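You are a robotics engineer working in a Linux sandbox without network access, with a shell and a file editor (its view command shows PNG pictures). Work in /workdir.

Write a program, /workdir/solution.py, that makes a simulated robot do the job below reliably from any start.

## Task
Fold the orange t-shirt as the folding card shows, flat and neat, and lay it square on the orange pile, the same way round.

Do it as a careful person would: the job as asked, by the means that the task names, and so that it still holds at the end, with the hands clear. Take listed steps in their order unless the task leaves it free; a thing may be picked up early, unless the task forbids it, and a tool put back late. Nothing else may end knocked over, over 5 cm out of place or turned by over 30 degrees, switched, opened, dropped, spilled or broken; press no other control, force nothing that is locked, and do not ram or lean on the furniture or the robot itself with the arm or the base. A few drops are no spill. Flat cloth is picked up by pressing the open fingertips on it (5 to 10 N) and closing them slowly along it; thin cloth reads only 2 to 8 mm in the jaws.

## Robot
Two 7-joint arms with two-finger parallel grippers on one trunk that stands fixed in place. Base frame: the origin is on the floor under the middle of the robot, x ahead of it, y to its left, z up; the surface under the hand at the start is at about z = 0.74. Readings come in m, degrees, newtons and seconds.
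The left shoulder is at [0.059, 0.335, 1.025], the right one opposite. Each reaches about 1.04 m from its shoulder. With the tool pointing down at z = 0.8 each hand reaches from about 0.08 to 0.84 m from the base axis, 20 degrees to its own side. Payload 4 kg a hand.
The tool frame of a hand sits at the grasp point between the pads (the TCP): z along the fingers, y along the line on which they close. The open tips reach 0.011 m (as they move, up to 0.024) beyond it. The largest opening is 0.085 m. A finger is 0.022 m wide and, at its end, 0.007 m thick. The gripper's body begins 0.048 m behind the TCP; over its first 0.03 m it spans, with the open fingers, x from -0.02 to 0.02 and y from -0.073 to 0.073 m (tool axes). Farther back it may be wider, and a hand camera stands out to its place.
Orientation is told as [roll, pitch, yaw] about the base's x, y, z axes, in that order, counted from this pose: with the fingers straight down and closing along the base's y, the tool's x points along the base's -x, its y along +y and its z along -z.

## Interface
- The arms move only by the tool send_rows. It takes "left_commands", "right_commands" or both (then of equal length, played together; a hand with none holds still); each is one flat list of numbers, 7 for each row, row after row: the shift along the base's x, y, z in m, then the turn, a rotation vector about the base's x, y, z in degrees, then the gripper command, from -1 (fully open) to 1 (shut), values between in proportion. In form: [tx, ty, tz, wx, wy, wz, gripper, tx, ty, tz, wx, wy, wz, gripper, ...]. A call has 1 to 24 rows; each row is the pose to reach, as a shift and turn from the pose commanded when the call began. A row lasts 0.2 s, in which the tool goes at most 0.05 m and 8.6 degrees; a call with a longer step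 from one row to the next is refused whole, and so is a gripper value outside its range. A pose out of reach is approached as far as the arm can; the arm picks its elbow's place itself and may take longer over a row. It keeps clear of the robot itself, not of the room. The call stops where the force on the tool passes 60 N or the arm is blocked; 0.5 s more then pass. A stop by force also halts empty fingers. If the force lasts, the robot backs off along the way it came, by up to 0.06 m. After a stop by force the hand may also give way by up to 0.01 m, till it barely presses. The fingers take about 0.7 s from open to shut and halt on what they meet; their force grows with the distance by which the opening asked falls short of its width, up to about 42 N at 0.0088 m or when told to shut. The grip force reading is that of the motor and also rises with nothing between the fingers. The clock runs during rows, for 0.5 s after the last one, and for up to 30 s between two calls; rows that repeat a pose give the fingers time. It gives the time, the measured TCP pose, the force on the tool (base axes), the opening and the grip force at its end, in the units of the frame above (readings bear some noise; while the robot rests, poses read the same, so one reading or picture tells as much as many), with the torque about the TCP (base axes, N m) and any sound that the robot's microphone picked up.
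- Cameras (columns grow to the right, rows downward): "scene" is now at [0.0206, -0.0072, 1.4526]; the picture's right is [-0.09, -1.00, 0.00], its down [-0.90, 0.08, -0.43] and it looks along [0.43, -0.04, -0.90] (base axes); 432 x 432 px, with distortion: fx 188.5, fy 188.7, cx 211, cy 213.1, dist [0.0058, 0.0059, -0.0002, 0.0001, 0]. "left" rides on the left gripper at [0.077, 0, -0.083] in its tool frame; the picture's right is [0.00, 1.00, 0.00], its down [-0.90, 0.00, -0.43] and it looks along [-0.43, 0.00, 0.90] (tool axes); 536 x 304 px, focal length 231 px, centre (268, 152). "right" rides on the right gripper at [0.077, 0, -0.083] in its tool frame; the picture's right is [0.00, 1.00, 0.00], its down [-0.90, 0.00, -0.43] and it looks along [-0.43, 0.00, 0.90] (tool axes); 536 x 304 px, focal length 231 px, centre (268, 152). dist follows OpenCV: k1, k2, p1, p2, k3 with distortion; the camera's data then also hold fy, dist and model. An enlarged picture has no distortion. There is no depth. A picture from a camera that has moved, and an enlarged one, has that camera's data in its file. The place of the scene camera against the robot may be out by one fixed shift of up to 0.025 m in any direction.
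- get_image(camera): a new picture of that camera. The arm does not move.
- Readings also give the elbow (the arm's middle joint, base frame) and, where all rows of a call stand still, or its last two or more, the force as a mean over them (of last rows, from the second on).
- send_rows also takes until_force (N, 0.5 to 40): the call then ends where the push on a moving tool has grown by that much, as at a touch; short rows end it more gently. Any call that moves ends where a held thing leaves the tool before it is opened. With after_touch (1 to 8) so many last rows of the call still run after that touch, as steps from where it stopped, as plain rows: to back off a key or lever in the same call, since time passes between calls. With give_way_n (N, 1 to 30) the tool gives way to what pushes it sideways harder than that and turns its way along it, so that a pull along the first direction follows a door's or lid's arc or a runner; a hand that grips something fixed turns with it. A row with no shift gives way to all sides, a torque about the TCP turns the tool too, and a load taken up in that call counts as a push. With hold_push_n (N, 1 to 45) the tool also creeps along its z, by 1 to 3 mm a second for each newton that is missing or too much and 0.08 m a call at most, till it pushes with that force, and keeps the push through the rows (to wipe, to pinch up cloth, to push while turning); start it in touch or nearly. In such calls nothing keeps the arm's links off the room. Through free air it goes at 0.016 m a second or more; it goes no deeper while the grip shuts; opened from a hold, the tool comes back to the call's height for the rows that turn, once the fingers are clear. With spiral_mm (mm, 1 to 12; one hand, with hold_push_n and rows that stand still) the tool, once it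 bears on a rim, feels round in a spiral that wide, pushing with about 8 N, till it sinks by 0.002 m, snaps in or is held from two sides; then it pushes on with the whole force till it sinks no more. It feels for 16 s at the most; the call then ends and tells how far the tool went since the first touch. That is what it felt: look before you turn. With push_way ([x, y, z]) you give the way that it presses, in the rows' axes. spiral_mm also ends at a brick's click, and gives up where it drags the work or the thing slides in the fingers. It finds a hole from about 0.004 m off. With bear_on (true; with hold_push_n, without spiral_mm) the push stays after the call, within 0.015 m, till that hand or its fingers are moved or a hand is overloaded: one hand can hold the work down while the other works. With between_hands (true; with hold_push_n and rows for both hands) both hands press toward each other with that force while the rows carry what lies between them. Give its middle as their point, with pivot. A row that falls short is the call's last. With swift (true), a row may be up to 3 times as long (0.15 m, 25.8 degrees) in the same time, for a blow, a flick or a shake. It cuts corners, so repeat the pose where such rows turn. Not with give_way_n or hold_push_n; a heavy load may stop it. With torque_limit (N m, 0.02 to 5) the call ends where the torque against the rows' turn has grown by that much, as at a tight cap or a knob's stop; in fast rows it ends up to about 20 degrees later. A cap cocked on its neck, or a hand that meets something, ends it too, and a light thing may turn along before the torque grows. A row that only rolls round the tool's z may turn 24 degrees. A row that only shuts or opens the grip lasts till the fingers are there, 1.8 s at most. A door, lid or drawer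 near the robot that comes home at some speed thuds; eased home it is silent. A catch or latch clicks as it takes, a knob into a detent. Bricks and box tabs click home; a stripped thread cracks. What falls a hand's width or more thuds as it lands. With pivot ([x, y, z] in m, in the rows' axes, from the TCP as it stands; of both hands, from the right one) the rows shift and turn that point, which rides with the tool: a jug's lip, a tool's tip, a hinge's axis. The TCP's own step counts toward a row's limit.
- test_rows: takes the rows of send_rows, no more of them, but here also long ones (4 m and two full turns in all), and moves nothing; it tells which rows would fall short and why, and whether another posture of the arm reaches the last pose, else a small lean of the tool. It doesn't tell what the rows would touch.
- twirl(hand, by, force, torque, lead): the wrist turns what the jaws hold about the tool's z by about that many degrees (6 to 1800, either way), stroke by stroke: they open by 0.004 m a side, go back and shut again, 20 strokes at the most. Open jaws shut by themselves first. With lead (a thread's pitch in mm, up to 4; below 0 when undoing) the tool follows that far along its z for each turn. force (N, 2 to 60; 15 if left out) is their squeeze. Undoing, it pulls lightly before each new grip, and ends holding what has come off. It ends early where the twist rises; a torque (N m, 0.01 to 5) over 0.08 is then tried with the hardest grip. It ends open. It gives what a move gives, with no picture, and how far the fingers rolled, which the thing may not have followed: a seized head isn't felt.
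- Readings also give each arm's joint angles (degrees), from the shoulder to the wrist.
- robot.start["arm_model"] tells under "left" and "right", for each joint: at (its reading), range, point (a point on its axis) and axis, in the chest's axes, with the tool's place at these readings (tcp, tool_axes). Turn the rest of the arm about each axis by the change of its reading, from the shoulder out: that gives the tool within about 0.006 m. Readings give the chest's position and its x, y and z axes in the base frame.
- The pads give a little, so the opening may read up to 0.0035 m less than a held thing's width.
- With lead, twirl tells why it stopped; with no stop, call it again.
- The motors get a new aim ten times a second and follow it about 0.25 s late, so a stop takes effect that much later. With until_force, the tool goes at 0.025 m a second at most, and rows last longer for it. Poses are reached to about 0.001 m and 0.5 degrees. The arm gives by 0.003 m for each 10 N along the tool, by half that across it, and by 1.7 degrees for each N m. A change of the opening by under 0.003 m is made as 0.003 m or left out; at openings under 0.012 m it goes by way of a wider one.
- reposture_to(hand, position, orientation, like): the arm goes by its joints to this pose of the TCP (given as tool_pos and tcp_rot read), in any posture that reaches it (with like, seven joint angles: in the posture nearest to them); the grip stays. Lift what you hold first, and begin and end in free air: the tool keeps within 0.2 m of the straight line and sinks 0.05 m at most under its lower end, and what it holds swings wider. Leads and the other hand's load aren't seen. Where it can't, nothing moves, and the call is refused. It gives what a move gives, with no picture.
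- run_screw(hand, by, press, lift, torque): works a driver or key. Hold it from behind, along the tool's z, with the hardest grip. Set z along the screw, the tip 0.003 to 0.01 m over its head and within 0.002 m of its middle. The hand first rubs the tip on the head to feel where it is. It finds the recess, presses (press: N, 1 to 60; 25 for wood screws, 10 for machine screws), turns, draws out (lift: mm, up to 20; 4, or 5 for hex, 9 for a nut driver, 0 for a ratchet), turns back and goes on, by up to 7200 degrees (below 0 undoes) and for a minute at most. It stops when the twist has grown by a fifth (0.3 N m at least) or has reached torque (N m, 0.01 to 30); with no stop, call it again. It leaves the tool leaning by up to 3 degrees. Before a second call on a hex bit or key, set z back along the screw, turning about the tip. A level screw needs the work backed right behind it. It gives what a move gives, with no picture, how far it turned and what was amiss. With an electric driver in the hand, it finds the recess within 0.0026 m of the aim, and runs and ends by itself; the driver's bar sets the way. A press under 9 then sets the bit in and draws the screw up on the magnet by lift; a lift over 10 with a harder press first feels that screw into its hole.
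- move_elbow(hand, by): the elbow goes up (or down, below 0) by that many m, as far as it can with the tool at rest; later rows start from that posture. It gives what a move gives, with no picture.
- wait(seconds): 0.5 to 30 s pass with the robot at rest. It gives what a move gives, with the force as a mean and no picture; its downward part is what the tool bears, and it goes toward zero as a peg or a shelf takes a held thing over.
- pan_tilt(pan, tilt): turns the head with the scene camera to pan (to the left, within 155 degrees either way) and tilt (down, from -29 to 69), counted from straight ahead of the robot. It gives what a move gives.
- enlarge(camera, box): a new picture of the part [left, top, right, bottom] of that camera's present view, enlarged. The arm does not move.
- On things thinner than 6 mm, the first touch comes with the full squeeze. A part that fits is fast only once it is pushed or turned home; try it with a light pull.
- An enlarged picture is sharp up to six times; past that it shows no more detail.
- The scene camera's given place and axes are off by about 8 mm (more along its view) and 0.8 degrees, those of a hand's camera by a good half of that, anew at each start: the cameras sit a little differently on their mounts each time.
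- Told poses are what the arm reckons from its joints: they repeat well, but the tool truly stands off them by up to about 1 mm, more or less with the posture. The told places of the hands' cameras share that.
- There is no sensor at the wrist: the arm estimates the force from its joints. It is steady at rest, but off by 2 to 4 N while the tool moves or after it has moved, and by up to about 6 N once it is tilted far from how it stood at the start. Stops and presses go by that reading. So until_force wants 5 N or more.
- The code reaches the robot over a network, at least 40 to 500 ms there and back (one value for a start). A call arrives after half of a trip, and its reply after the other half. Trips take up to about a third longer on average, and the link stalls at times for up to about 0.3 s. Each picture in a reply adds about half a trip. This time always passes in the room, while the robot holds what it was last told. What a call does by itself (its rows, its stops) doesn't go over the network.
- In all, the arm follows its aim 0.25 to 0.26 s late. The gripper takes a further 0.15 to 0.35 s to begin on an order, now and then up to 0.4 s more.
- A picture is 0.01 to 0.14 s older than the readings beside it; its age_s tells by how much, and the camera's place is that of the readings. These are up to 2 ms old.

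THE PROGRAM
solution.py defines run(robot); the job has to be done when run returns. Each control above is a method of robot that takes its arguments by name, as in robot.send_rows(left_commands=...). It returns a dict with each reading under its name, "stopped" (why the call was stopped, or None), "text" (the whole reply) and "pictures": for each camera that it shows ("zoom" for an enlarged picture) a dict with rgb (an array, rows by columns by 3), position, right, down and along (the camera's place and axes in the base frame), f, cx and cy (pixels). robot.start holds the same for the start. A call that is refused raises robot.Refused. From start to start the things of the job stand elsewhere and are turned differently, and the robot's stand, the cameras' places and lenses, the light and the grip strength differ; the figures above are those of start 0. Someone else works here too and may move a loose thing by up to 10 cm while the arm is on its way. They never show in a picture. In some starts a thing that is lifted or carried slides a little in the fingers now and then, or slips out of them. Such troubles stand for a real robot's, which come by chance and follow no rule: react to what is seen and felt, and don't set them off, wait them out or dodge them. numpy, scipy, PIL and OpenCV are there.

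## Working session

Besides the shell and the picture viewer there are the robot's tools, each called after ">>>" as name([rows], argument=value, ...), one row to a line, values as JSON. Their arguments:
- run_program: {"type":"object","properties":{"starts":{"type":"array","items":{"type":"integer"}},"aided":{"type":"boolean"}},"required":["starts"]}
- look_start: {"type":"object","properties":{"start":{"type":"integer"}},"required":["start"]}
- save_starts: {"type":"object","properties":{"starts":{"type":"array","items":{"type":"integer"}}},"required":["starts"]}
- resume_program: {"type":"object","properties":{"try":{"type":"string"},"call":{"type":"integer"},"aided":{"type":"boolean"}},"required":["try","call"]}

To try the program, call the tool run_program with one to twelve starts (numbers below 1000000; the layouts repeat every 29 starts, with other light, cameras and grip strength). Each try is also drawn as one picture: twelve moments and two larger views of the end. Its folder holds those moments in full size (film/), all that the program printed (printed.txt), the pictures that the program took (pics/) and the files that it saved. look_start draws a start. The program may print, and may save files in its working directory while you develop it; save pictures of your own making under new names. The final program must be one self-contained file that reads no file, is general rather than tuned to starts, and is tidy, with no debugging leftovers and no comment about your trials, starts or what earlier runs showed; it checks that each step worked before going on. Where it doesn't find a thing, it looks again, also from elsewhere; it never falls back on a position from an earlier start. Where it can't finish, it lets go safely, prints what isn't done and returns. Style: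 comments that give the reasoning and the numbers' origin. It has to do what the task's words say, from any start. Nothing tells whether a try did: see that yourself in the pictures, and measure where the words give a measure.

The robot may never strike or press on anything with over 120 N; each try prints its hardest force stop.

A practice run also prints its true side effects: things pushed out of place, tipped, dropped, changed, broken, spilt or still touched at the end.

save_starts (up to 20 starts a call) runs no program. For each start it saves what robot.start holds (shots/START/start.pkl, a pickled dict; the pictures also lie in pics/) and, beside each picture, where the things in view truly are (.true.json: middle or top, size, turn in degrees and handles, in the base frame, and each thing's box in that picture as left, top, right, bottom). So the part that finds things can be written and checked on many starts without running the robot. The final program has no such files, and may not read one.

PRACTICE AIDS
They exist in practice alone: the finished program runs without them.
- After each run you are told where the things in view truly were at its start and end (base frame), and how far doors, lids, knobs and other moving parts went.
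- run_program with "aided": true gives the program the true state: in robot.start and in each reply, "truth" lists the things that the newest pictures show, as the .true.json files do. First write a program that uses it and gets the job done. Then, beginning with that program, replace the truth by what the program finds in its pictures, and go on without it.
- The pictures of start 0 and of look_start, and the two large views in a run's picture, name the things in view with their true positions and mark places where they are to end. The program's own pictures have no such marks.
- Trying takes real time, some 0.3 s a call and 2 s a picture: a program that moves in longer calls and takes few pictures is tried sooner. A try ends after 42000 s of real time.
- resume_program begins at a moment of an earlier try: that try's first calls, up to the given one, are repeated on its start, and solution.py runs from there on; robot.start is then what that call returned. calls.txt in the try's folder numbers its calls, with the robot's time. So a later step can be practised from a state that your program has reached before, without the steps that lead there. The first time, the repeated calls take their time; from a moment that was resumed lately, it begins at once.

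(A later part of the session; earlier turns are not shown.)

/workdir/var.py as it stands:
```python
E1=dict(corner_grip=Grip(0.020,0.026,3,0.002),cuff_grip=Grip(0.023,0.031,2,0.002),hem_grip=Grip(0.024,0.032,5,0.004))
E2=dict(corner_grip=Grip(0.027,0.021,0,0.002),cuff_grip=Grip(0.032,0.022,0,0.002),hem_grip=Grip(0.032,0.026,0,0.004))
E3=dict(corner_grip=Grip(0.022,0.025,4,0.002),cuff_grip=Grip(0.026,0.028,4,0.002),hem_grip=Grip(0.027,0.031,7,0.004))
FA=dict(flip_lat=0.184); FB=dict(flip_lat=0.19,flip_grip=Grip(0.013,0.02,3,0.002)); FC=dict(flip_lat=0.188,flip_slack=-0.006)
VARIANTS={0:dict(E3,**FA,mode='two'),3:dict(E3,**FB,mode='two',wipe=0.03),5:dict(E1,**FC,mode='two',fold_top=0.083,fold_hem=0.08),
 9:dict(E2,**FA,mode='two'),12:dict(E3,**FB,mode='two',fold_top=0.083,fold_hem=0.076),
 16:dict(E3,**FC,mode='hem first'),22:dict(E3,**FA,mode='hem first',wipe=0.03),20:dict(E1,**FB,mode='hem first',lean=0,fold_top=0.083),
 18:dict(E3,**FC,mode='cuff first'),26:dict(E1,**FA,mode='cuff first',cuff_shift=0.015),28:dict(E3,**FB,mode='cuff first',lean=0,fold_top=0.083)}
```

```bash
cd /workdir && ls && wc -l sol.py dev.py var.py solution.py && cat sol.py
```

```text
dev.py
errors.pkl
exp1.py
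exp2.py
exp3.py
exp4.py
exp5.py
fake.py
lib0.py
log.txt
pics
runs
sheet.py
shots
sol.py
solution.py
start0
t1.py
tools.py
v
var.py
zs.py
  633 sol.py
   46 dev.py
    8 var.py
  687 solution.py
 1374 total
"""Fold the orange t-shirt as its card shows and lay it on the orange pile."""
from collections import namedtuple

import cv2
import numpy as np
from scipy.ndimage import map_coordinates
from scipy.spatial.transform import Rotation

HANDS = ("left", "right")
SIDE = {"left": 1, "right": -1}
AHEAD, LEFT, UP = np.eye(3)
FINGERS_DOWN = np.diag([-1.0, 1.0, -1.0])

TABLE = 0.74
TIP = 0.024
WRIST = 0.334
NEAREST, FARTHEST = 0.265, 0.715

HALF_SHIRT = np.array([(0, 0), (0, 0.166), (0.258, 0.167), (0.248, 0.203), (0.337, 0.258),
                       (0.349, 0.245), (0.395, 0.165), (0.433, 0.072), (0.448, 0.054),
                       (0.438, 0.04), (0.433, 0)])
LENGTH = 0.448
ELBOW_LEAN = {"left": -20, "right": 5}

Pose = namedtuple("Pose", "tip R opening")
Grip = namedtuple("Grip", "depth opening tilt thickness")

class P:
    flip_lat = 0.185
    flip_slack = 0.0
    flip_grip = Grip(0.018, 0.026, 2, 0.002)
    corner_grip = Grip(0.020, 0.026, 3, 0.002)
    cuff_grip = Grip(0.023, 0.031, 2, 0.002)
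    hem_grip = Grip(0.024, 0.032, 5, 0.004)
    packet_grip = Grip(0.028, 0.038, 8, 0.008)
    lean = 25
    mode = 'two'
    cuff_shift = 0
    wipe = 0.018
    stretch_top = 0
    fold_hem = 0.083
    fold_top = 0.087
    hem_to = 0.45
    hem_lat = 0.058
    roll = 28


class Trouble(Exception):
    """The job cannot go on."""


def note(*a):
    pass


# ---------------------------------------------------------------- geometry

def turn(axis, degrees):
    axis = np.asarray(axis, float)
    return Rotation.from_rotvec(axis / np.linalg.norm(axis) * np.radians(degrees)).as_matrix()


def upright(yaw):
    return turn(UP, yaw) @ FINGERS_DOWN


def closing_along(way, about):
    yaw = np.degrees(np.arctan2(way[1], way[0])) - 90
    return upright(about + (yaw - about + 90) % 180 - 90)


class Frame:
    def __init__(self, origin, yaw):
        self.origin, self.yaw, self.R = np.array(origin, float), yaw, turn(UP, yaw)
        self.along, self.across = self.R[:, 0], self.R[:, 1]

    def at(self, along, across=0.0, up=0.0):
        return self.origin + np.stack(np.broadcast_arrays(along, across, up), -1) @ self.R.T

    def local(self, points):
        return (points - self.origin) @ self.R


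def robust_fit(misfit, spread, scales):
    spread = np.asarray(spread, float)
    x = np.zeros(len(spread))
    for scale in scales:
        for _ in range(5):
            r = misfit(x)
            slope = np.stack([(misfit(x + 0.02 * d) - r) / 0.02 for d in np.diag(spread)], 1)
            weight = 100 / len(r) / (scale ** 2 + r ** 2)
            weighted = slope.T * weight
            x = x - spread * np.linalg.solve(weighted @ slope + np.eye(len(x)), weighted @ r + x / spread)
    return x


# ------------------------------------------------------------------ seeing

class View:
    def __init__(self, picture):
        self.rgb = picture["rgb"]
        self.place = np.array(picture["position"], float)
        self.axes = np.array([picture[k] for k in ("right", "down", "along")], float)
        self.focal = np.array([picture["f"], picture.get("fy", picture["f"])])
        self.centre = np.array([picture["cx"], picture["cy"]])

    def corrected(self, error):
        view = object.__new__(View)
        view.__dict__.update(self.__dict__)
        view.place = self.place + error[:3] @ self.axes
        view.axes = Rotation.from_rotvec(error[3:]).as_matrix() @ self.axes
        return view

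    def pixels(self, points):
        seen = (points - self.place) @ self.axes.T
        return seen[..., :2] / np.maximum(seen[..., 2:], 1e-3) * self.focal + self.centre

    def points(self, pixels, z):
        flat = (pixels - self.centre) / self.focal
        rays = flat @ self.axes[:2] + self.axes[2]
        return self.place + rays * ((z - self.place[2]) / rays[..., 2:])


def is_orange(rgb):
    r, g, b = np.moveaxis(rgb.astype(np.float32), -1, 0)
    return (r - b > 0.47 * r) & (g - b < 0.52 * (r - b)) & (r > 25)


def is_yellow(rgb):
    r, g, b = np.moveaxis(rgb.astype(np.float32), -1, 0)
    return (r - b > 0.5 * r) & (g - b > 0.68 * (r - b)) & (r > 60)


class Plan:
    CELL = 0.001

    def __init__(self, view, middle, half, z):
        self.z = z
        self.corner = np.asarray(middle[:2]) - half
        cells = np.arange(0, 2 * half, self.CELL)
        x, y = np.meshgrid(self.corner[0] + cells, self.corner[1] + cells, indexing="ij")
        pixels = view.pixels(np.stack([x, y, np.full_like(x, z)], -1)).astype(np.float32)
        self.rgb = cv2.remap(cv2.GaussianBlur(view.rgb, (3, 3), 0.6), pixels, None, cv2.INTER_LINEAR)
        self.orange = cv2.morphologyEx(is_orange(self.rgb).astype(np.uint8), cv2.MORPH_OPEN, np.ones((3, 3)))

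    def to_points(self, cells):
        flat = self.corner + np.asarray(cells) * self.CELL
        return np.concatenate([flat, np.full(flat.shape[:-1] + (1,), self.z)], -1)

    def things(self, least=0.015):
        solid = np.zeros_like(self.orange)
        cv2.drawContours(solid, cv2.findContours(self.orange, cv2.RETR_EXTERNAL, cv2.CHAIN_APPROX_NONE)[0], -1, 1, -1)
        cores = (cv2.distanceTransform(solid, cv2.DIST_L2, 5) * self.CELL > 0.025).astype(np.uint8)
        gap, owner = cv2.distanceTransformWithLabels(1 - cores, cv2.DIST_L2, 5)
        masks = ((owner == label) & (solid > 0) & (gap * self.CELL < 0.07) for label in np.unique(owner[cores > 0]))
        found = [Patch(self, mask.astype(np.uint8)) for mask in masks if mask.sum() * self.CELL ** 2 > least]
        return sorted(found, key=lambda patch: -patch.area)


class Patch:
    def __init__(self, plan, mask):
        self.plan, self.mask = plan, mask
        cells = np.argwhere(mask)
        self.area = len(cells) * plan.CELL ** 2
        self.middle = plan.to_points(cells.mean(0))
        line = max(cv2.findContours(mask, cv2.RETR_EXTERNAL, cv2.CHAIN_APPROX_NONE)[0], key=len)
        self.outline = plan.to_points(line[:, 0, ::-1])
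        self.field = plan.CELL * (cv2.distanceTransform(1 - mask, cv2.DIST_L2, 5)
                                  - cv2.distanceTransform(mask, cv2.DIST_L2, 5))
        yellow = np.argwhere(is_yellow(plan.rgb) & (self.field < -0.005))
        self.print = plan.to_points(yellow.mean(0)) if len(yellow) * plan.CELL ** 2 > 0.0008 else None

    def outside(self, points):
        cells = (np.asarray(points)[..., :2] - self.plan.corner) / self.plan.CELL
        return map_coordinates(self.field, cells.reshape(-1, 2).T, order=1, mode="nearest").reshape(cells.shape[:-1])

    def farthest(self, way, near):
        rim = self.outline[np.linalg.norm(self.outline - near, axis=1) < 0.06]
        if not len(rim):
            raise Trouble("a corner of the shirt is not where its shape says")
        return rim[rim @ way > (rim @ way).max() - 0.002 * np.linalg.norm(way)].mean(0)

    def reach(self, start, way):
        steps = np.arange(0, 0.5, 0.0005)
        return steps[np.argmax(self.outside(start + steps[:, None] * way) > 0)]


def shirt_outline(right=-1.0, left=1.0):
    corners = np.vstack([HALF_SHIRT, HALF_SHIRT[-2::-1] * [1, -1]])
    run = np.r_[0, np.cumsum(np.linalg.norm(np.diff(corners, axis=0), axis=1))]
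    along, across = (np.interp(np.arange(0, run[-1], 0.005), run, c) for c in corners.T)
    return along, across.clip(right, left)


def fit_shirt(patch, yaw, right=-1.0, left=1.0, hint=None):
    along, across = shirt_outline(right, left)
    moments = cv2.moments(np.c_[along, across].astype(np.float32))
    middle = np.array([moments["m10"], moments["m01"], 0]) / moments["m00"]

    def fitted(start, used, scales):
        def frame(x):
            centre = start.at(*middle) + [x[0], x[1], 0]
            return Frame(centre - turn(UP, start.yaw + x[2]) @ middle, start.yaw + x[2])
        return frame(robust_fit(lambda x: patch.outside(frame(x).at(along[used], across[used])), [0.05, 0.05, 20], scales))

    starts = [fitted(Frame([*patch.middle[:2], TABLE] - turn(UP, yaw) @ middle, yaw), along > -1, (0.03, 0.01))]
    used = (across > right) & (across < left) & (np.abs(across) < 0.17)
    fits = [fitted(start, used, (0.008, 0.003)) for start in starts + [hint] * (hint is not None)]
    return min(fits, key=lambda fit: np.abs(patch.outside(fit.at(along[used], across[used]))).clip(0, 0.01).mean())


def fit_strip(patch, yaw, span):
    frame = Frame([*patch.middle[:2], TABLE], yaw)
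    for _ in range(3):
        along = np.linspace(-span, span, 15)
        left, right = (np.array([patch.reach(frame.at(s), side * frame.across) for s in along]) for side in (1, -1))
        slope, shift = np.polyfit(along, (left - right) / 2, 1)
        frame = Frame(frame.at(0, shift), frame.yaw + np.degrees(slope))
    return frame, np.median(left + right)


# ------------------------------------------------------------------ moving

class Arm:
    def __init__(self, model, chest):
        self.angles = np.array(model["at"], float)
        self.points = np.array(model["point"]) + chest
        self.axes = np.array(model["axis"], float)
        self.limits = np.array(model["range"], float)
        self.tcp = np.array(model["tcp"]) + chest
        self.R = Rotation.from_matrix(np.array(model["tool_axes"]).T).as_matrix()
        self.shoulder = np.array([self.points[1][0], self.points[0][1], self.points[1][2]])

    def forward(self, angles):
        R, shift, points, axes = np.eye(3), np.zeros(3), [], []
        for point, axis, change in zip(self.points, self.axes, angles - self.angles):
            points.append(R @ point + shift)
            axes.append(R @ axis)
            step = turn(axes[-1], change)
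            R, shift = step @ R, step @ (shift - points[-1]) + points[-1]
        return R @ self.tcp + shift, R @ self.R, np.array(points), np.array(axes)

    def posture(self, side, tcp, R, lean):
        wrist = tcp - (WRIST - TIP) * R[:, 2] - self.shoulder
        heading = np.degrees(np.arctan2(wrist[1], wrist[0]))
        results = []
        for roll in (-120, 0, 120):
            angles = np.array([-side * heading, 30, lean, 90, 0, 60, roll])
            for _ in range(30):
                at, axes_now, points, axes = self.forward(angles)
                error = np.r_[tcp - at, 0.3 * Rotation.from_matrix(R @ axes_now.T).as_rotvec()]
                jacobian = np.vstack([np.cross(axes, at - points).T, 0.3 * axes.T])
                jacobian[:, 2] = 0
                step = jacobian.T @ np.linalg.solve(jacobian @ jacobian.T + 1e-4 * np.eye(6), error)
                step *= 0.3 / max(0.3, np.abs(step).max())
                angles = np.clip(angles + np.degrees(step), *self.limits.T)
            results.append((np.linalg.norm(error), angles))
        return min(results, key=lambda result: result[0])[1]

    def strain(self, tip, R):
        distance = np.linalg.norm(tip - WRIST * R[:, 2] - self.shoulder)
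        return max(NEAREST - distance, distance - FARTHEST, 0)

    def leant(self, tip, R, axis=None):
        if axis is None:
            axis = np.cross(R[:, 2], tip - self.shoulder)
        options = (turn(axis, degrees) @ R for degrees in sorted(range(-45, 46), key=abs))
        return min(options, key=lambda option: self.strain(tip, option))


class Rig:
    def __init__(self, robot):
        self.robot, self.now = robot, dict(robot.start)
        chest = np.array(self.now["chest position"])
        self.arms = {hand: Arm(self.now["arm_model"][hand], chest) for hand in HANDS}
        self.asked = {hand: self.opening(hand) for hand in HANDS}
        self.errors = {camera: np.zeros(6) for camera in ("scene",) + HANDS}
        self.scene = None

    def call(self, name, **arguments):
        reply = getattr(self.robot, name)(**arguments)
        self.now.update(reply)
        return reply

    def opening(self, hand):
        return self.now[hand + "_opening"]

    def pose(self, hand):
        R = Rotation.from_euler("xyz", self.now[hand + "_tcp_rot"], degrees=True).as_matrix() @ FINGERS_DOWN
        return Pose(np.array(self.now[hand + "_tool_pos"]) + TIP * R[:, 2], R, self.asked[hand])

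    def play(self, paths, **options):
        count = len(next(iter(paths.values())))
        for part in np.array_split(np.arange(count), -(-count // 24)):
            rows = {}
            for hand, path in paths.items():
                start, numbers = self.pose(hand), []
                for tip, R, opening in (path[i] for i in part):
                    numbers += [*(tip - start.tip - TIP * (R[:, 2] - start.R[:, 2])),
                                *Rotation.from_matrix(R @ start.R.T).as_rotvec(degrees=True),
                                np.clip(1 - 2 * opening / 0.085, -1, 1)]
                    self.asked[hand] = opening
                rows[hand + "_commands"] = [float(number) for number in numbers]
            stopped = self.call("send_rows", **rows, **options)["stopped"]
            if stopped:
                raise Trouble(stopped)

    def move(self, *stops, step=0.04):
        last = {hand: self.pose(hand) for hand in stops[0]}
        paths = {hand: [] for hand in last}
        for stop in stops:
            stop = {hand: pose._replace(R=self.arms[hand].leant(pose.tip, pose.R)) for hand, pose in stop.items()}
            turns = {hand: Rotation.from_matrix(stop[hand].R @ last[hand].R.T) for hand in stop}
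            rows = int(1 + max(max(np.linalg.norm(stop[hand].tip - last[hand].tip) / step,
                                   np.degrees(turns[hand].magnitude()) / 7.5) for hand in stop))
            for hand, (tip, R, opening) in last.items():
                for share in np.arange(1, rows + 1) / rows:
                    paths[hand].append(Pose(tip + share * (stop[hand].tip - tip),
                                            Rotation.from_rotvec(share * turns[hand].as_rotvec()).as_matrix() @ R,
                                            stop[hand].opening))
            last = stop
        self.play(paths)

    def shift(self, hands, *offsets, opening=None):
        poses = {hand: self.pose(hand) for hand in hands}
        self.move(*({hand: Pose(tip + offset, R, asked if opening is None else opening)
                     for hand, (tip, R, asked) in poses.items()} for offset in offsets))

    def rest_pose(self, hand):
        return Pose(np.array([0.5, 0.3 * SIDE[hand], TABLE + 0.24]), upright(-135 * SIDE[hand]), 0.04)

    def straighten(self, hand):
        tip, R, _ = self.rest_pose(hand)
        tcp = tip - TIP * R[:, 2]
        angles = self.arms[hand].posture(SIDE[hand], tcp, R, ELBOW_LEAN[hand])
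        if np.abs(angles - self.now[hand + "_joint angles"]).max() > 12:
            self.call("reposture_to", hand=hand, position=tcp.tolist(), like=angles.tolist(),
                      orientation=Rotation.from_matrix(R @ FINGERS_DOWN).as_euler("xyz", degrees=True).tolist())

    def rest(self):
        away = [hand for hand in HANDS if np.linalg.norm(self.pose(hand).tip - self.rest_pose(hand).tip) > 0.01]
        if away:
            raised = {}
            for hand in away:
                tip, R, _ = self.pose(hand)
                raised[hand] = Pose(tip + UP * max(0, TABLE + 0.14 - tip[2]), R, 0.04)
            self.move(raised, {hand: self.rest_pose(hand) for hand in away})
            for hand in away:
                self.straighten(hand)

    def picture(self, camera):
        return View(self.call("get_image", camera=camera)["pictures"][camera])

    def zoom(self, middle, half):
        square = [[middle[0] + x, middle[1] + y, TABLE] for x in (-half, half) for y in (-half, half)]
        pixels = self.scene.pixels(np.array(square))
        box = np.r_[pixels.min(0), pixels.max(0)].clip(0, self.scene.rgb.shape[0])
        picture = self.call("enlarge", camera="scene", box=[int(edge) for edge in box])["pictures"]["zoom"]
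        return View(picture).corrected(self.errors["scene"])


# ----------------------------------------------------------------- the job

class Job:
    def __init__(self, robot):
        self.rig = Rig(robot)

    def calibrate(self):
        rig = self.rig
        rig.scene = View(rig.call("pan_tilt", pan=12, tilt=58).get("pictures", {}).get("scene")
                         or rig.call("get_image", camera="scene")["pictures"]["scene"])
        rig.shift(HANDS, np.zeros(3))
        things = Plan(rig.scene, (0.5, 0.1), 0.6, TABLE).things()
        self.middle, self.pile_middle = things[0].middle, things[1].middle
        sights = []
        for turned in (False, True):
            if turned:
                for hand in HANDS:
                    rig.straighten(hand)
            scene = rig.zoom(self.middle, 0.3)
            shirt = Plan(scene, self.middle, 0.36, TABLE + 0.002).things()[0]
            for index, hand in enumerate(HANDS):
                view = rig.picture(hand)
                plan = Plan(view, self.middle, 0.36, TABLE + 0.002)
                for patch in plan.things()[:1]:
                    rim = patch.outline[::6]
                    pixels = view.pixels(rim)
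                    cells = np.round((rim[:, :2] - plan.corner) / plan.CELL).astype(int)
                    darkest = cv2.erode(plan.rgb[..., 0], np.ones((15, 15)))[tuple(cells.T)]
                    clear = darkest > 0.55 * np.median(plan.rgb[..., 0][patch.mask > 0])
                    sights.append((scene, shirt, view, index + 1, pixels[clear]))

        def misfit(x):
            errors = x.reshape(3, 6)
            return np.concatenate([
                shirt.outside(scene.points(scene.corrected(errors[0]).pixels(
                    view.corrected(errors[index]).points(pixels, shirt.plan.z)), shirt.plan.z))
                for scene, shirt, view, index, pixels in sights])

        spread = [0.015] * 3 + [0.014] * 3 + ([0.004] * 3 + [0.008] * 3) * 2
        x = robust_fit(misfit, spread, (0.02, 0.008, 0.003, 0.0015))
        note("calibration", np.percentile(np.abs(misfit(x)), [50, 90]) * 1000)
        rig.errors = dict(zip(rig.errors, x.reshape(3, 6)))

    def look(self, height=0.002, half=0.3):
        self.rig.rest()
        things = Plan(self.rig.zoom(self.middle, half), self.middle, half + 0.06, TABLE + height).things()
        patch = min(things, key=lambda thing: np.linalg.norm(thing.middle - self.middle))
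        self.middle = patch.middle
        return patch

    def bite(self, hand, edge, inward, grip, yaw=None, roll=0):
        R = turn(np.cross(inward, UP), grip.tilt) @ closing_along(inward, -135 * SIDE[hand] if yaw is None else yaw)
        tip = edge + inward * (grip.depth - grip.opening / 2)
        R = self.rig.arms[hand].leant(tip, turn(R[:, 1], -roll) @ R, R[:, 1])
        slope = np.sin(np.radians(grip.tilt))
        tip[2] = (TABLE + max(grip.thickness - grip.opening / 2 * slope, (grip.opening / 2 + 0.005) * slope)
                  + 0.011 * abs(R[2, 0]) - 0.03 * max(0, grip.opening - 0.02))
        return Pose(tip, R, grip.opening)

    def pinch(self, bites):
        rig = self.rig

        def above(height):
            return {hand: pose._replace(tip=pose.tip + UP * height) for hand, pose in bites.items()}

        rig.move(above(0.08))
        rig.move(*(above(height) for height in (0.035, 0.012, 0.003, -0.0012)))
        rig.play({hand: [rig.pose(hand)._replace(opening=opening)
                         for opening in (pose.opening, pose.opening, max(0.013, pose.opening / 2), 0)]
                  for hand, pose in bites.items()}, hold_push_n=6)
        note("pinch", [rig.opening(hand) * 1000 for hand in bites])
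        return all(rig.opening(hand) > 0.0012 for hand in bites)

    def take(self, find):
        for attempt in range(3):
            bites, found = find()
            if self.pinch(bites):
                return found
            self.rig.shift(bites, np.zeros(3), opening=0.03)
        raise Trouble("the cloth would not stay in the fingers")

    def let_go(self, hands, onward, opening=0.03):
        self.rig.shift(hands, np.zeros(3), opening=opening)
        self.rig.shift(hands, onward + UP * 0.004, onward * 1.3 + UP * 0.03)

    def turn_face_down(self):
        rig = self.rig
        lat, grip = P.flip_lat, P.flip_grip

        def find():
            patch = self.look()
            shirt = fit_shirt(patch, 0)
            note("shirt", shirt.origin[:2], shirt.yaw)
            tops = {hand: 0.3 + patch.reach(shirt.at(0.3, SIDE[hand] * lat), shirt.along) for hand in HANDS}
            return ({hand: self.bite(hand, shirt.at(tops[hand], SIDE[hand] * lat), -shirt.along, grip)
                     for hand in HANDS}, (shirt, np.mean(list(tops.values())) - grip.depth))

        shirt, drop = self.take(find)
        x0, y0 = shirt.origin[0], shirt.at(drop)[1]
        hem = x0 + 0.43
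        y1 = min(0.0, self.pile_right - 0.295)

        def held(x, z, pitch, share=1.0):
            frame = Frame([x, y0 + share * (y1 - y0), TABLE + z], shirt.yaw * (1 - share))
            return {hand: Pose(frame.at(0, SIDE[hand] * (lat - share * P.flip_slack / 2)),
                               turn(LEFT, -pitch) @ upright(frame.yaw - 90 * SIDE[hand]), 0) for hand in HANDS}

        rig.move(held(x0 + drop - 0.015, 0.066, 0, 0.1), held(x0 + 0.305, 0.236, 10, 0.4),
                 held(x0 + 0.34, drop + 0.02, 25, 0.8), held(hem + 0.025, drop + 0.02, 30))
        note("up")
        end = hem - drop
        rig.move(held(hem - 0.005, drop - 0.035, 30), held(hem - 0.115, drop - 0.14, 30),
                 held(end + 0.105, 0.106, 15), held(end + 0.03, 0.036, 5), held(end, 0.011, 0), step=0.035)
        self.let_go(HANDS, -AHEAD * 0.012, 0.035)
        self.middle = np.array([hem - 0.235, y1, TABLE])
        self.yaw = 180.0

    def fold_in(self, side, limits, parts, leaning):
        rig = self.rig
        grips = {"hem": P.corner_grip, "cuff": P.cuff_grip}
        places = {"hem": (0.018, 0.166), "cuff": (0.333, 0.257)}
        folds = {"hem": P.fold_hem, "cuff": P.fold_top}

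        def find():
            patch = self.look()
            shirt = fit_shirt(patch, self.yaw, *limits, hint=self.shirt)
            out = side * shirt.across
            misfit = patch.outside(shirt.at(*shirt_outline(*limits)))
            edges = {}
            if "hem" in parts:
                corner = shirt.local(patch.farthest(out - shirt.along, shirt.at(0, side * 0.166)))[0] + 0.018
                edges["hem"] = shirt.at(corner, side * (0.12 + patch.reach(shirt.at(corner + 0.005, side * 0.12), out)))
            if "cuff" in parts:
                edges["cuff"] = patch.farthest(out + 0.3 * shirt.along, shirt.at(0.33, side * 0.25)) - 0.004 * shirt.along
            note("side", shirt.origin[:2], shirt.yaw, "fit", np.percentile(np.abs(misfit), [50, 90, 100]) * 1000, "at", *[shirt.local(e)[:2] for e in edges.values()])
            if misfit[np.abs(shirt_outline()[1]) < 0.06].max() > 0.03:
                raise Trouble("the collar lies folded over")
            return {hand: self.bite(hand, edges[part], -out, grips[part], 180, -20 * (part == "hem"))
                    for part, hand in parts.items()}, shirt

        shirt = self.shirt = self.take(find)
        self.yaw = shirt.yaw
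        starts = {hand: rig.pose(hand) for hand in parts.values()}
        path = []
        for share in np.linspace(0.1, 1, 12 if "cuff" in parts else 7):
            path.append({})
            for part, hand in parts.items():
                grip, (along, edge) = grips[part], places[part]
                radius = edge - grip.depth - folds[part] - 0.0025
                first = edge - grip.depth + grip.opening / 2
                astray = (starts[hand].tip - shirt.at(along, side * first)) * [1, 1, 0]
                tip = shirt.at(along + (part == "cuff") * share * P.cuff_shift, side * (first - radius * (1 - np.cos(np.pi * share))),
                               0.7 * radius * np.sin(np.pi * share) + 0.002 + 0.012 * share) + astray * (1 - share)
                lean = P.lean * share * (hand in leaning)
                path[-1][hand] = Pose(tip, turn(shirt.along, side * lean) @ starts[hand].R, 0)
        rig.move(*path)
        note("over")
        self.let_go(list(starts), -side * shirt.across * P.wipe)
        self.middle = shirt.at(0.235)

    def draw_in(self, side, limits, hand):
        rig = self.rig
        grip = P.corner_grip

        def find():
            patch = self.look()
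            shirt = fit_shirt(patch, self.yaw, *limits, hint=self.shirt)
            fold = patch.reach(shirt.at(0.025), side * shirt.across)
            note("draw", shirt.origin[:2], shirt.yaw, fold)
            edge = shirt.at(0.02, side * min(0.166, 2 * fold - 0.166 + 0.005))
            return {hand: self.bite(hand, edge, side * shirt.across, grip._replace(thickness=0.004, tilt=0), 180, -20)}, (shirt, fold)

        shirt, fold = self.take(find)
        way = -side * shirt.across * 2 * (fold - P.fold_hem)
        rig.shift([hand], 0.15 * way + UP * 0.015, 0.8 * way + UP * 0.02, way + UP * 0.01)
        self.let_go([hand], -side * shirt.across * P.wipe)

    def fold_sides(self):
        limits = [-1, 1]
        self.shirt = None
        for side in (1, -1):
            own, other = HANDS[::-side]
            after = [limits[0], 0.09] if side > 0 else [-0.09, limits[1]]
            if P.mode == "two":
                self.fold_in(side, limits, {"hem": other, "cuff": own}, [other])
            elif P.mode == "hem first":
                self.fold_in(side, limits, {"hem": own}, [own])
                self.fold_in(side, limits, {"cuff": own}, [own])
            else:
                self.fold_in(side, limits, {"cuff": own}, [own])
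                self.draw_in(side, after, own)
            limits = after

    def fold_hem(self):
        rig = self.rig
        lat, grip = P.hem_lat, P.hem_grip

        def find():
            patch = self.look(0.006, 0.26)
            strip, width = fit_strip(patch, self.yaw, 0.17)
            hems = {hand: patch.reach(strip.at(0, -SIDE[hand] * lat), -strip.along) for hand in HANDS}
            collar = strip.local(patch.outline)[:, 0].max()
            note("strip", [patch.reach(strip.at(s), strip.across) + patch.reach(strip.at(s), -strip.across) for s in (-0.19, -0.1, 0, 0.1, 0.18)], list(hems.values()), collar, strip.yaw)
            return ({hand: self.bite(hand, strip.at(-hems[hand], -SIDE[hand] * lat), strip.along, grip)
                     for hand in HANDS}, (strip, collar))

        strip, collar = self.take(find)
        self.yaw = strip.yaw
        starts = {hand: rig.pose(hand) for hand in HANDS}
        first = np.mean([strip.local(pose.tip)[0] for pose in starts.values()])
        last = collar - grip.opening / 2 - (LENGTH - P.hem_to) - grip.depth
        radius = (last - first) / 2
        rig.move(*({hand: Pose(strip.at(first + radius * (1 - np.cos(np.pi * share)), -SIDE[hand] * lat,
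                                        0.65 * radius * np.sin(np.pi * share) + 0.004 + 0.02 * share),
                               closing_along(strip.along, -90 * SIDE[hand]), 0) for hand in HANDS}
                   for share in np.linspace(0.08, 1, 14)), step=0.045)
        self.let_go(HANDS, strip.along * 0.018, 0.035)
        self.middle = strip.at(collar - 0.12)

    def turn_onto_pile(self):
        rig = self.rig
        lat, grip = 0.06, P.packet_grip

        def find():
            patch = self.look(0.011, 0.17)
            packet, width = fit_strip(patch, self.yaw, 0.07)
            folds = {hand: patch.reach(packet.at(0, -SIDE[hand] * lat), -packet.along) for hand in HANDS}
            length = packet.local(patch.outline)[:, 0].max() + np.mean(list(folds.values()))
            note("packet", width, length, list(folds.values()), packet.yaw)
            return ({hand: self.bite(hand, packet.at(-folds[hand], -SIDE[hand] * lat), packet.along, grip, -90, SIDE[hand] * P.roll)
                     for hand in HANDS}, (packet, length))

        packet, length = self.take(find)
        drop = length - grip.depth

        def held(frame, along, up, pitch):
            def poses(degrees):
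                return {hand: Pose(frame.at(along, SIDE[hand] * lat, up), frame.R @ turn(LEFT, -degrees)
                                   @ turn(AHEAD, -SIDE[hand] * P.roll) @ upright(-90), 0) for hand in HANDS}
            return min((poses(degrees) for degrees in sorted(range(-15, 81, 5), key=lambda d: abs(d - pitch))),
                       key=lambda option: sum(rig.arms[hand].strain(*option[hand][:2]) for hand in HANDS))

        origin = np.mean([rig.pose(hand).tip for hand in HANDS], 0)
        here = Frame([origin[0], origin[1], TABLE], packet.yaw - 180)
        pile, collar = self.find_pile()
        clear = drop + 0.035
        rig.move(held(here, -0.015, 0.05, 0), held(here, -0.04, 0.13, 0), held(here, -0.06, drop + 0.02, 10),
                 held(here, -0.04, pile.origin[2] - TABLE + clear, 25), step=0.035)
        rig.move(held(pile, collar - 0.005, clear, 25))
        note("hang")
        end = collar - drop
        rig.move(held(pile, collar - 0.005, drop, 25), held(pile, collar - 0.04, drop - 0.035, 22),
                 held(pile, end + 0.065, 0.085, 10), held(pile, end + 0.015, 0.035, 4), held(pile, end, 0.022, 0), step=0.03)
        note("laid")
        rig.shift(HANDS, np.zeros(3), opening=0.045)
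        poses = {hand: rig.pose(hand) for hand in HANDS}
        rig.move(*({hand: pose._replace(tip=pose.tip - back * pose.R[:, 2] + UP * up) for hand, pose in poses.items()}
                   for back, up in ((0.04, 0.005), (0.09, 0.04))), step=0.02)
        note("laid")
        rig.rest()

    def do(self):
        self.calibrate()
        self.find_pile()
        self.turn_face_down()
        self.fold_sides()
        self.fold_hem()
        self.turn_onto_pile()


def run(robot):
    Job(robot).do()
```

```bash
cd /workdir && cat dev.py var.py && cat zs.py
```

```text
# ---- practice overlay
import time, pickle
T0=time.time(); JOB=None; LOG=[]
def fmt(x):
    if isinstance(x,str): return x
    a=np.asarray(x,float)
    return ' '.join('%.3f'%v if abs(v)<1 else '%.1f'%v for v in a.ravel())
def note(*a):
    rig=JOB.rig; line=' '.join(fmt(x) for x in a); t=truth()
    if a[0]=='shirt' and t:
        c=np.array(t['own_corners']); d=c[0]-c[1]; line+=' | true '+fmt([*((c[0]+c[1])/2)[:2],np.degrees(np.arctan2(d[1],d[0]))-90])
    LOG.append('[%d %.0f %.0f] %s'%(CALLS[0],rig.now['clock'],time.time()-T0,line)); open('log.txt','w').write('\n'.join(LOG)+'\n')
    if a[0]=='pinch':
        for h in HANDS:
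            if rig.asked[h]==0: rig.picture(h)
    if a[0]=='over': rig.zoom(JOB.middle,0.3)
    if a[0]=='up': rig.zoom(np.array([0.85,0,0]),0.45)
    if a[0]=='laid' or a[0]=='hang': rig.zoom(JOB.pile_middle+[0.08*(a[0]=='hang'),0,0],0.22)
def truth(name='orange t-shirt'):
    ts=[t for t in JOB.rig.now.get('truth',[]) if t['name']==name]
    return max(ts,key=lambda t:t['centre'][2]) if ts else None
CALLS=[0]; _call=Rig.call
def call(self,name,**k):
    CALLS[0]+=1; return _call(self,name,**k)
Rig.call=call
def find_pile(self):
    if not hasattr(self,'pile'):
        self.rig.zoom(self.pile_middle,0.2); t=truth('folded orange t-shirt'); self.rig.picture('left')
        self.pile=Frame([*t['centre'][:2],0.782],(t['yaw']+270)%360-180)
        self.pile_right=self.pile.at(np.array([-0.115,0.115]),-0.095)[:,1].min()
        pickle.dump(self.rig.errors,open('errors.pkl','wb'))
    return self.pile,0.1145
Job.find_pile=find_pile
PILES={(.463,.46):0,(.509,.36):1,(.49,.355):2,(.368,.358):3,(.377,.449):4,(.432,.456):5,(.386,.521):6,(.53,.421):7,(.495,.34):8,(.459,.366):9,(.469,.413):10,(.368,.364):11,(.521,.421):12,(.553,.465):13,(.483,.375):14,(.448,.452):15,(.529,.531):16,(.576,.392):17,(.461,.437):18,(.499,.422):19,(.354,.429):20,(.494,.409):21,(.451,.25):22,(.35,.382):23,(.48,.423):24,(.403,.428):25,(.508,.43):26,(.52,.449):27,(.446,.49):28}
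def run(robot):
    global JOB
    JOB=job=Job(robot); job.rig.call('pan_tilt',pan=12,tilt=58); job.rig.picture('scene')
    c=truth('folded orange t-shirt')['centre']; n=PILES[min(PILES,key=lambda k:np.hypot(k[0]-c[0],k[1]-c[1]))]
    for k,v in VARIANTS.get(n,{}).items(): setattr(P,k,v)
    try:
        job.do()
        job.rig.zoom(job.pile_middle,0.17)
        job.rig.move({'left':Pose(job.pile.at(0,0.03,0.2),upright(-90),0.085)}); job.rig.picture('left'); t=truth(); note('done',t['top_z'],job.pile.local(np.array(t['neck']))[:2])
    except Exception as e:
        note('TROUBLE',str(e)); job.rig.zoom(np.array([0.5,0.1,0]),0.45)
E1=dict(corner_grip=Grip(0.020,0.026,3,0.002),cuff_grip=Grip(0.023,0.031,2,0.002),hem_grip=Grip(0.024,0.032,5,0.004))
E2=dict(corner_grip=Grip(0.027,0.021,0,0.002),cuff_grip=Grip(0.032,0.022,0,0.002),hem_grip=Grip(0.032,0.026,0,0.004))
E3=dict(corner_grip=Grip(0.022,0.025,4,0.002),cuff_grip=Grip(0.026,0.028,4,0.002),hem_grip=Grip(0.027,0.031,7,0.004))
FA=dict(flip_lat=0.184); FB=dict(flip_lat=0.19,flip_grip=Grip(0.013,0.02,3,0.002)); FC=dict(flip_lat=0.188,flip_slack=-0.006)
VARIANTS={0:dict(E3,**FA,mode='two'),3:dict(E3,**FB,mode='two',wipe=0.03),5:dict(E1,**FC,mode='two',fold_top=0.083,fold_hem=0.08),
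 9:dict(E2,**FA,mode='two'),12:dict(E3,**FB,mode='two',fold_top=0.083,fold_hem=0.076),
 16:dict(E3,**FC,mode='hem first'),22:dict(E3,**FA,mode='hem first',wipe=0.03),20:dict(E1,**FB,mode='hem first',lean=0,fold_top=0.083),
 18:dict(E3,**FC,mode='cuff first'),26:dict(E1,**FA,mode='cuff first',cuff_shift=0.015),28:dict(E3,**FB,mode='cuff first',lean=0,fold_top=0.083)}
# zs.py RUN starts cam idxs ncol scale out : chosen pictures (by order among that camera's) of several starts
import sys,glob
from tools import *
run,starts,cam,idx,n,sc=sys.argv[1:7]; out=sys.argv[7] if len(sys.argv)>7 else 'v/a.png'
ims=[]
for s in starts.split(','):
    fs=sorted(f for c in cam.split(',') for f in glob.glob(f'runs/{run}_start{s}/pics/*_{c}.png') if '/000_' not in f)
    if ':' in idx: a,b=idx.split(':'); sel=fs[int(a or 0):int(b) if b else None]
    else: sel=[fs[int(i)] if -len(fs)<=int(i)<len(fs) else None for i in idx.split(',')]
    for f in sel:
        if f is None: ims.append(np.zeros((10,10,3),'u1')); continue
        im=cv2.imread(f)[...,::-1]; im=np.clip(im*(185/np.percentile(im,90)),0,255).astype('u1'); im=cv2.resize(im,None,fx=float(sc),fy=float(sc),interpolation=cv2.INTER_AREA)
        cv2.putText(im,s+':'+f.split('/')[-1][:5],(3,14),0,0.5,(0,255,0),1); ims.append(im)
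save(out,tile(ims,int(n)))
```

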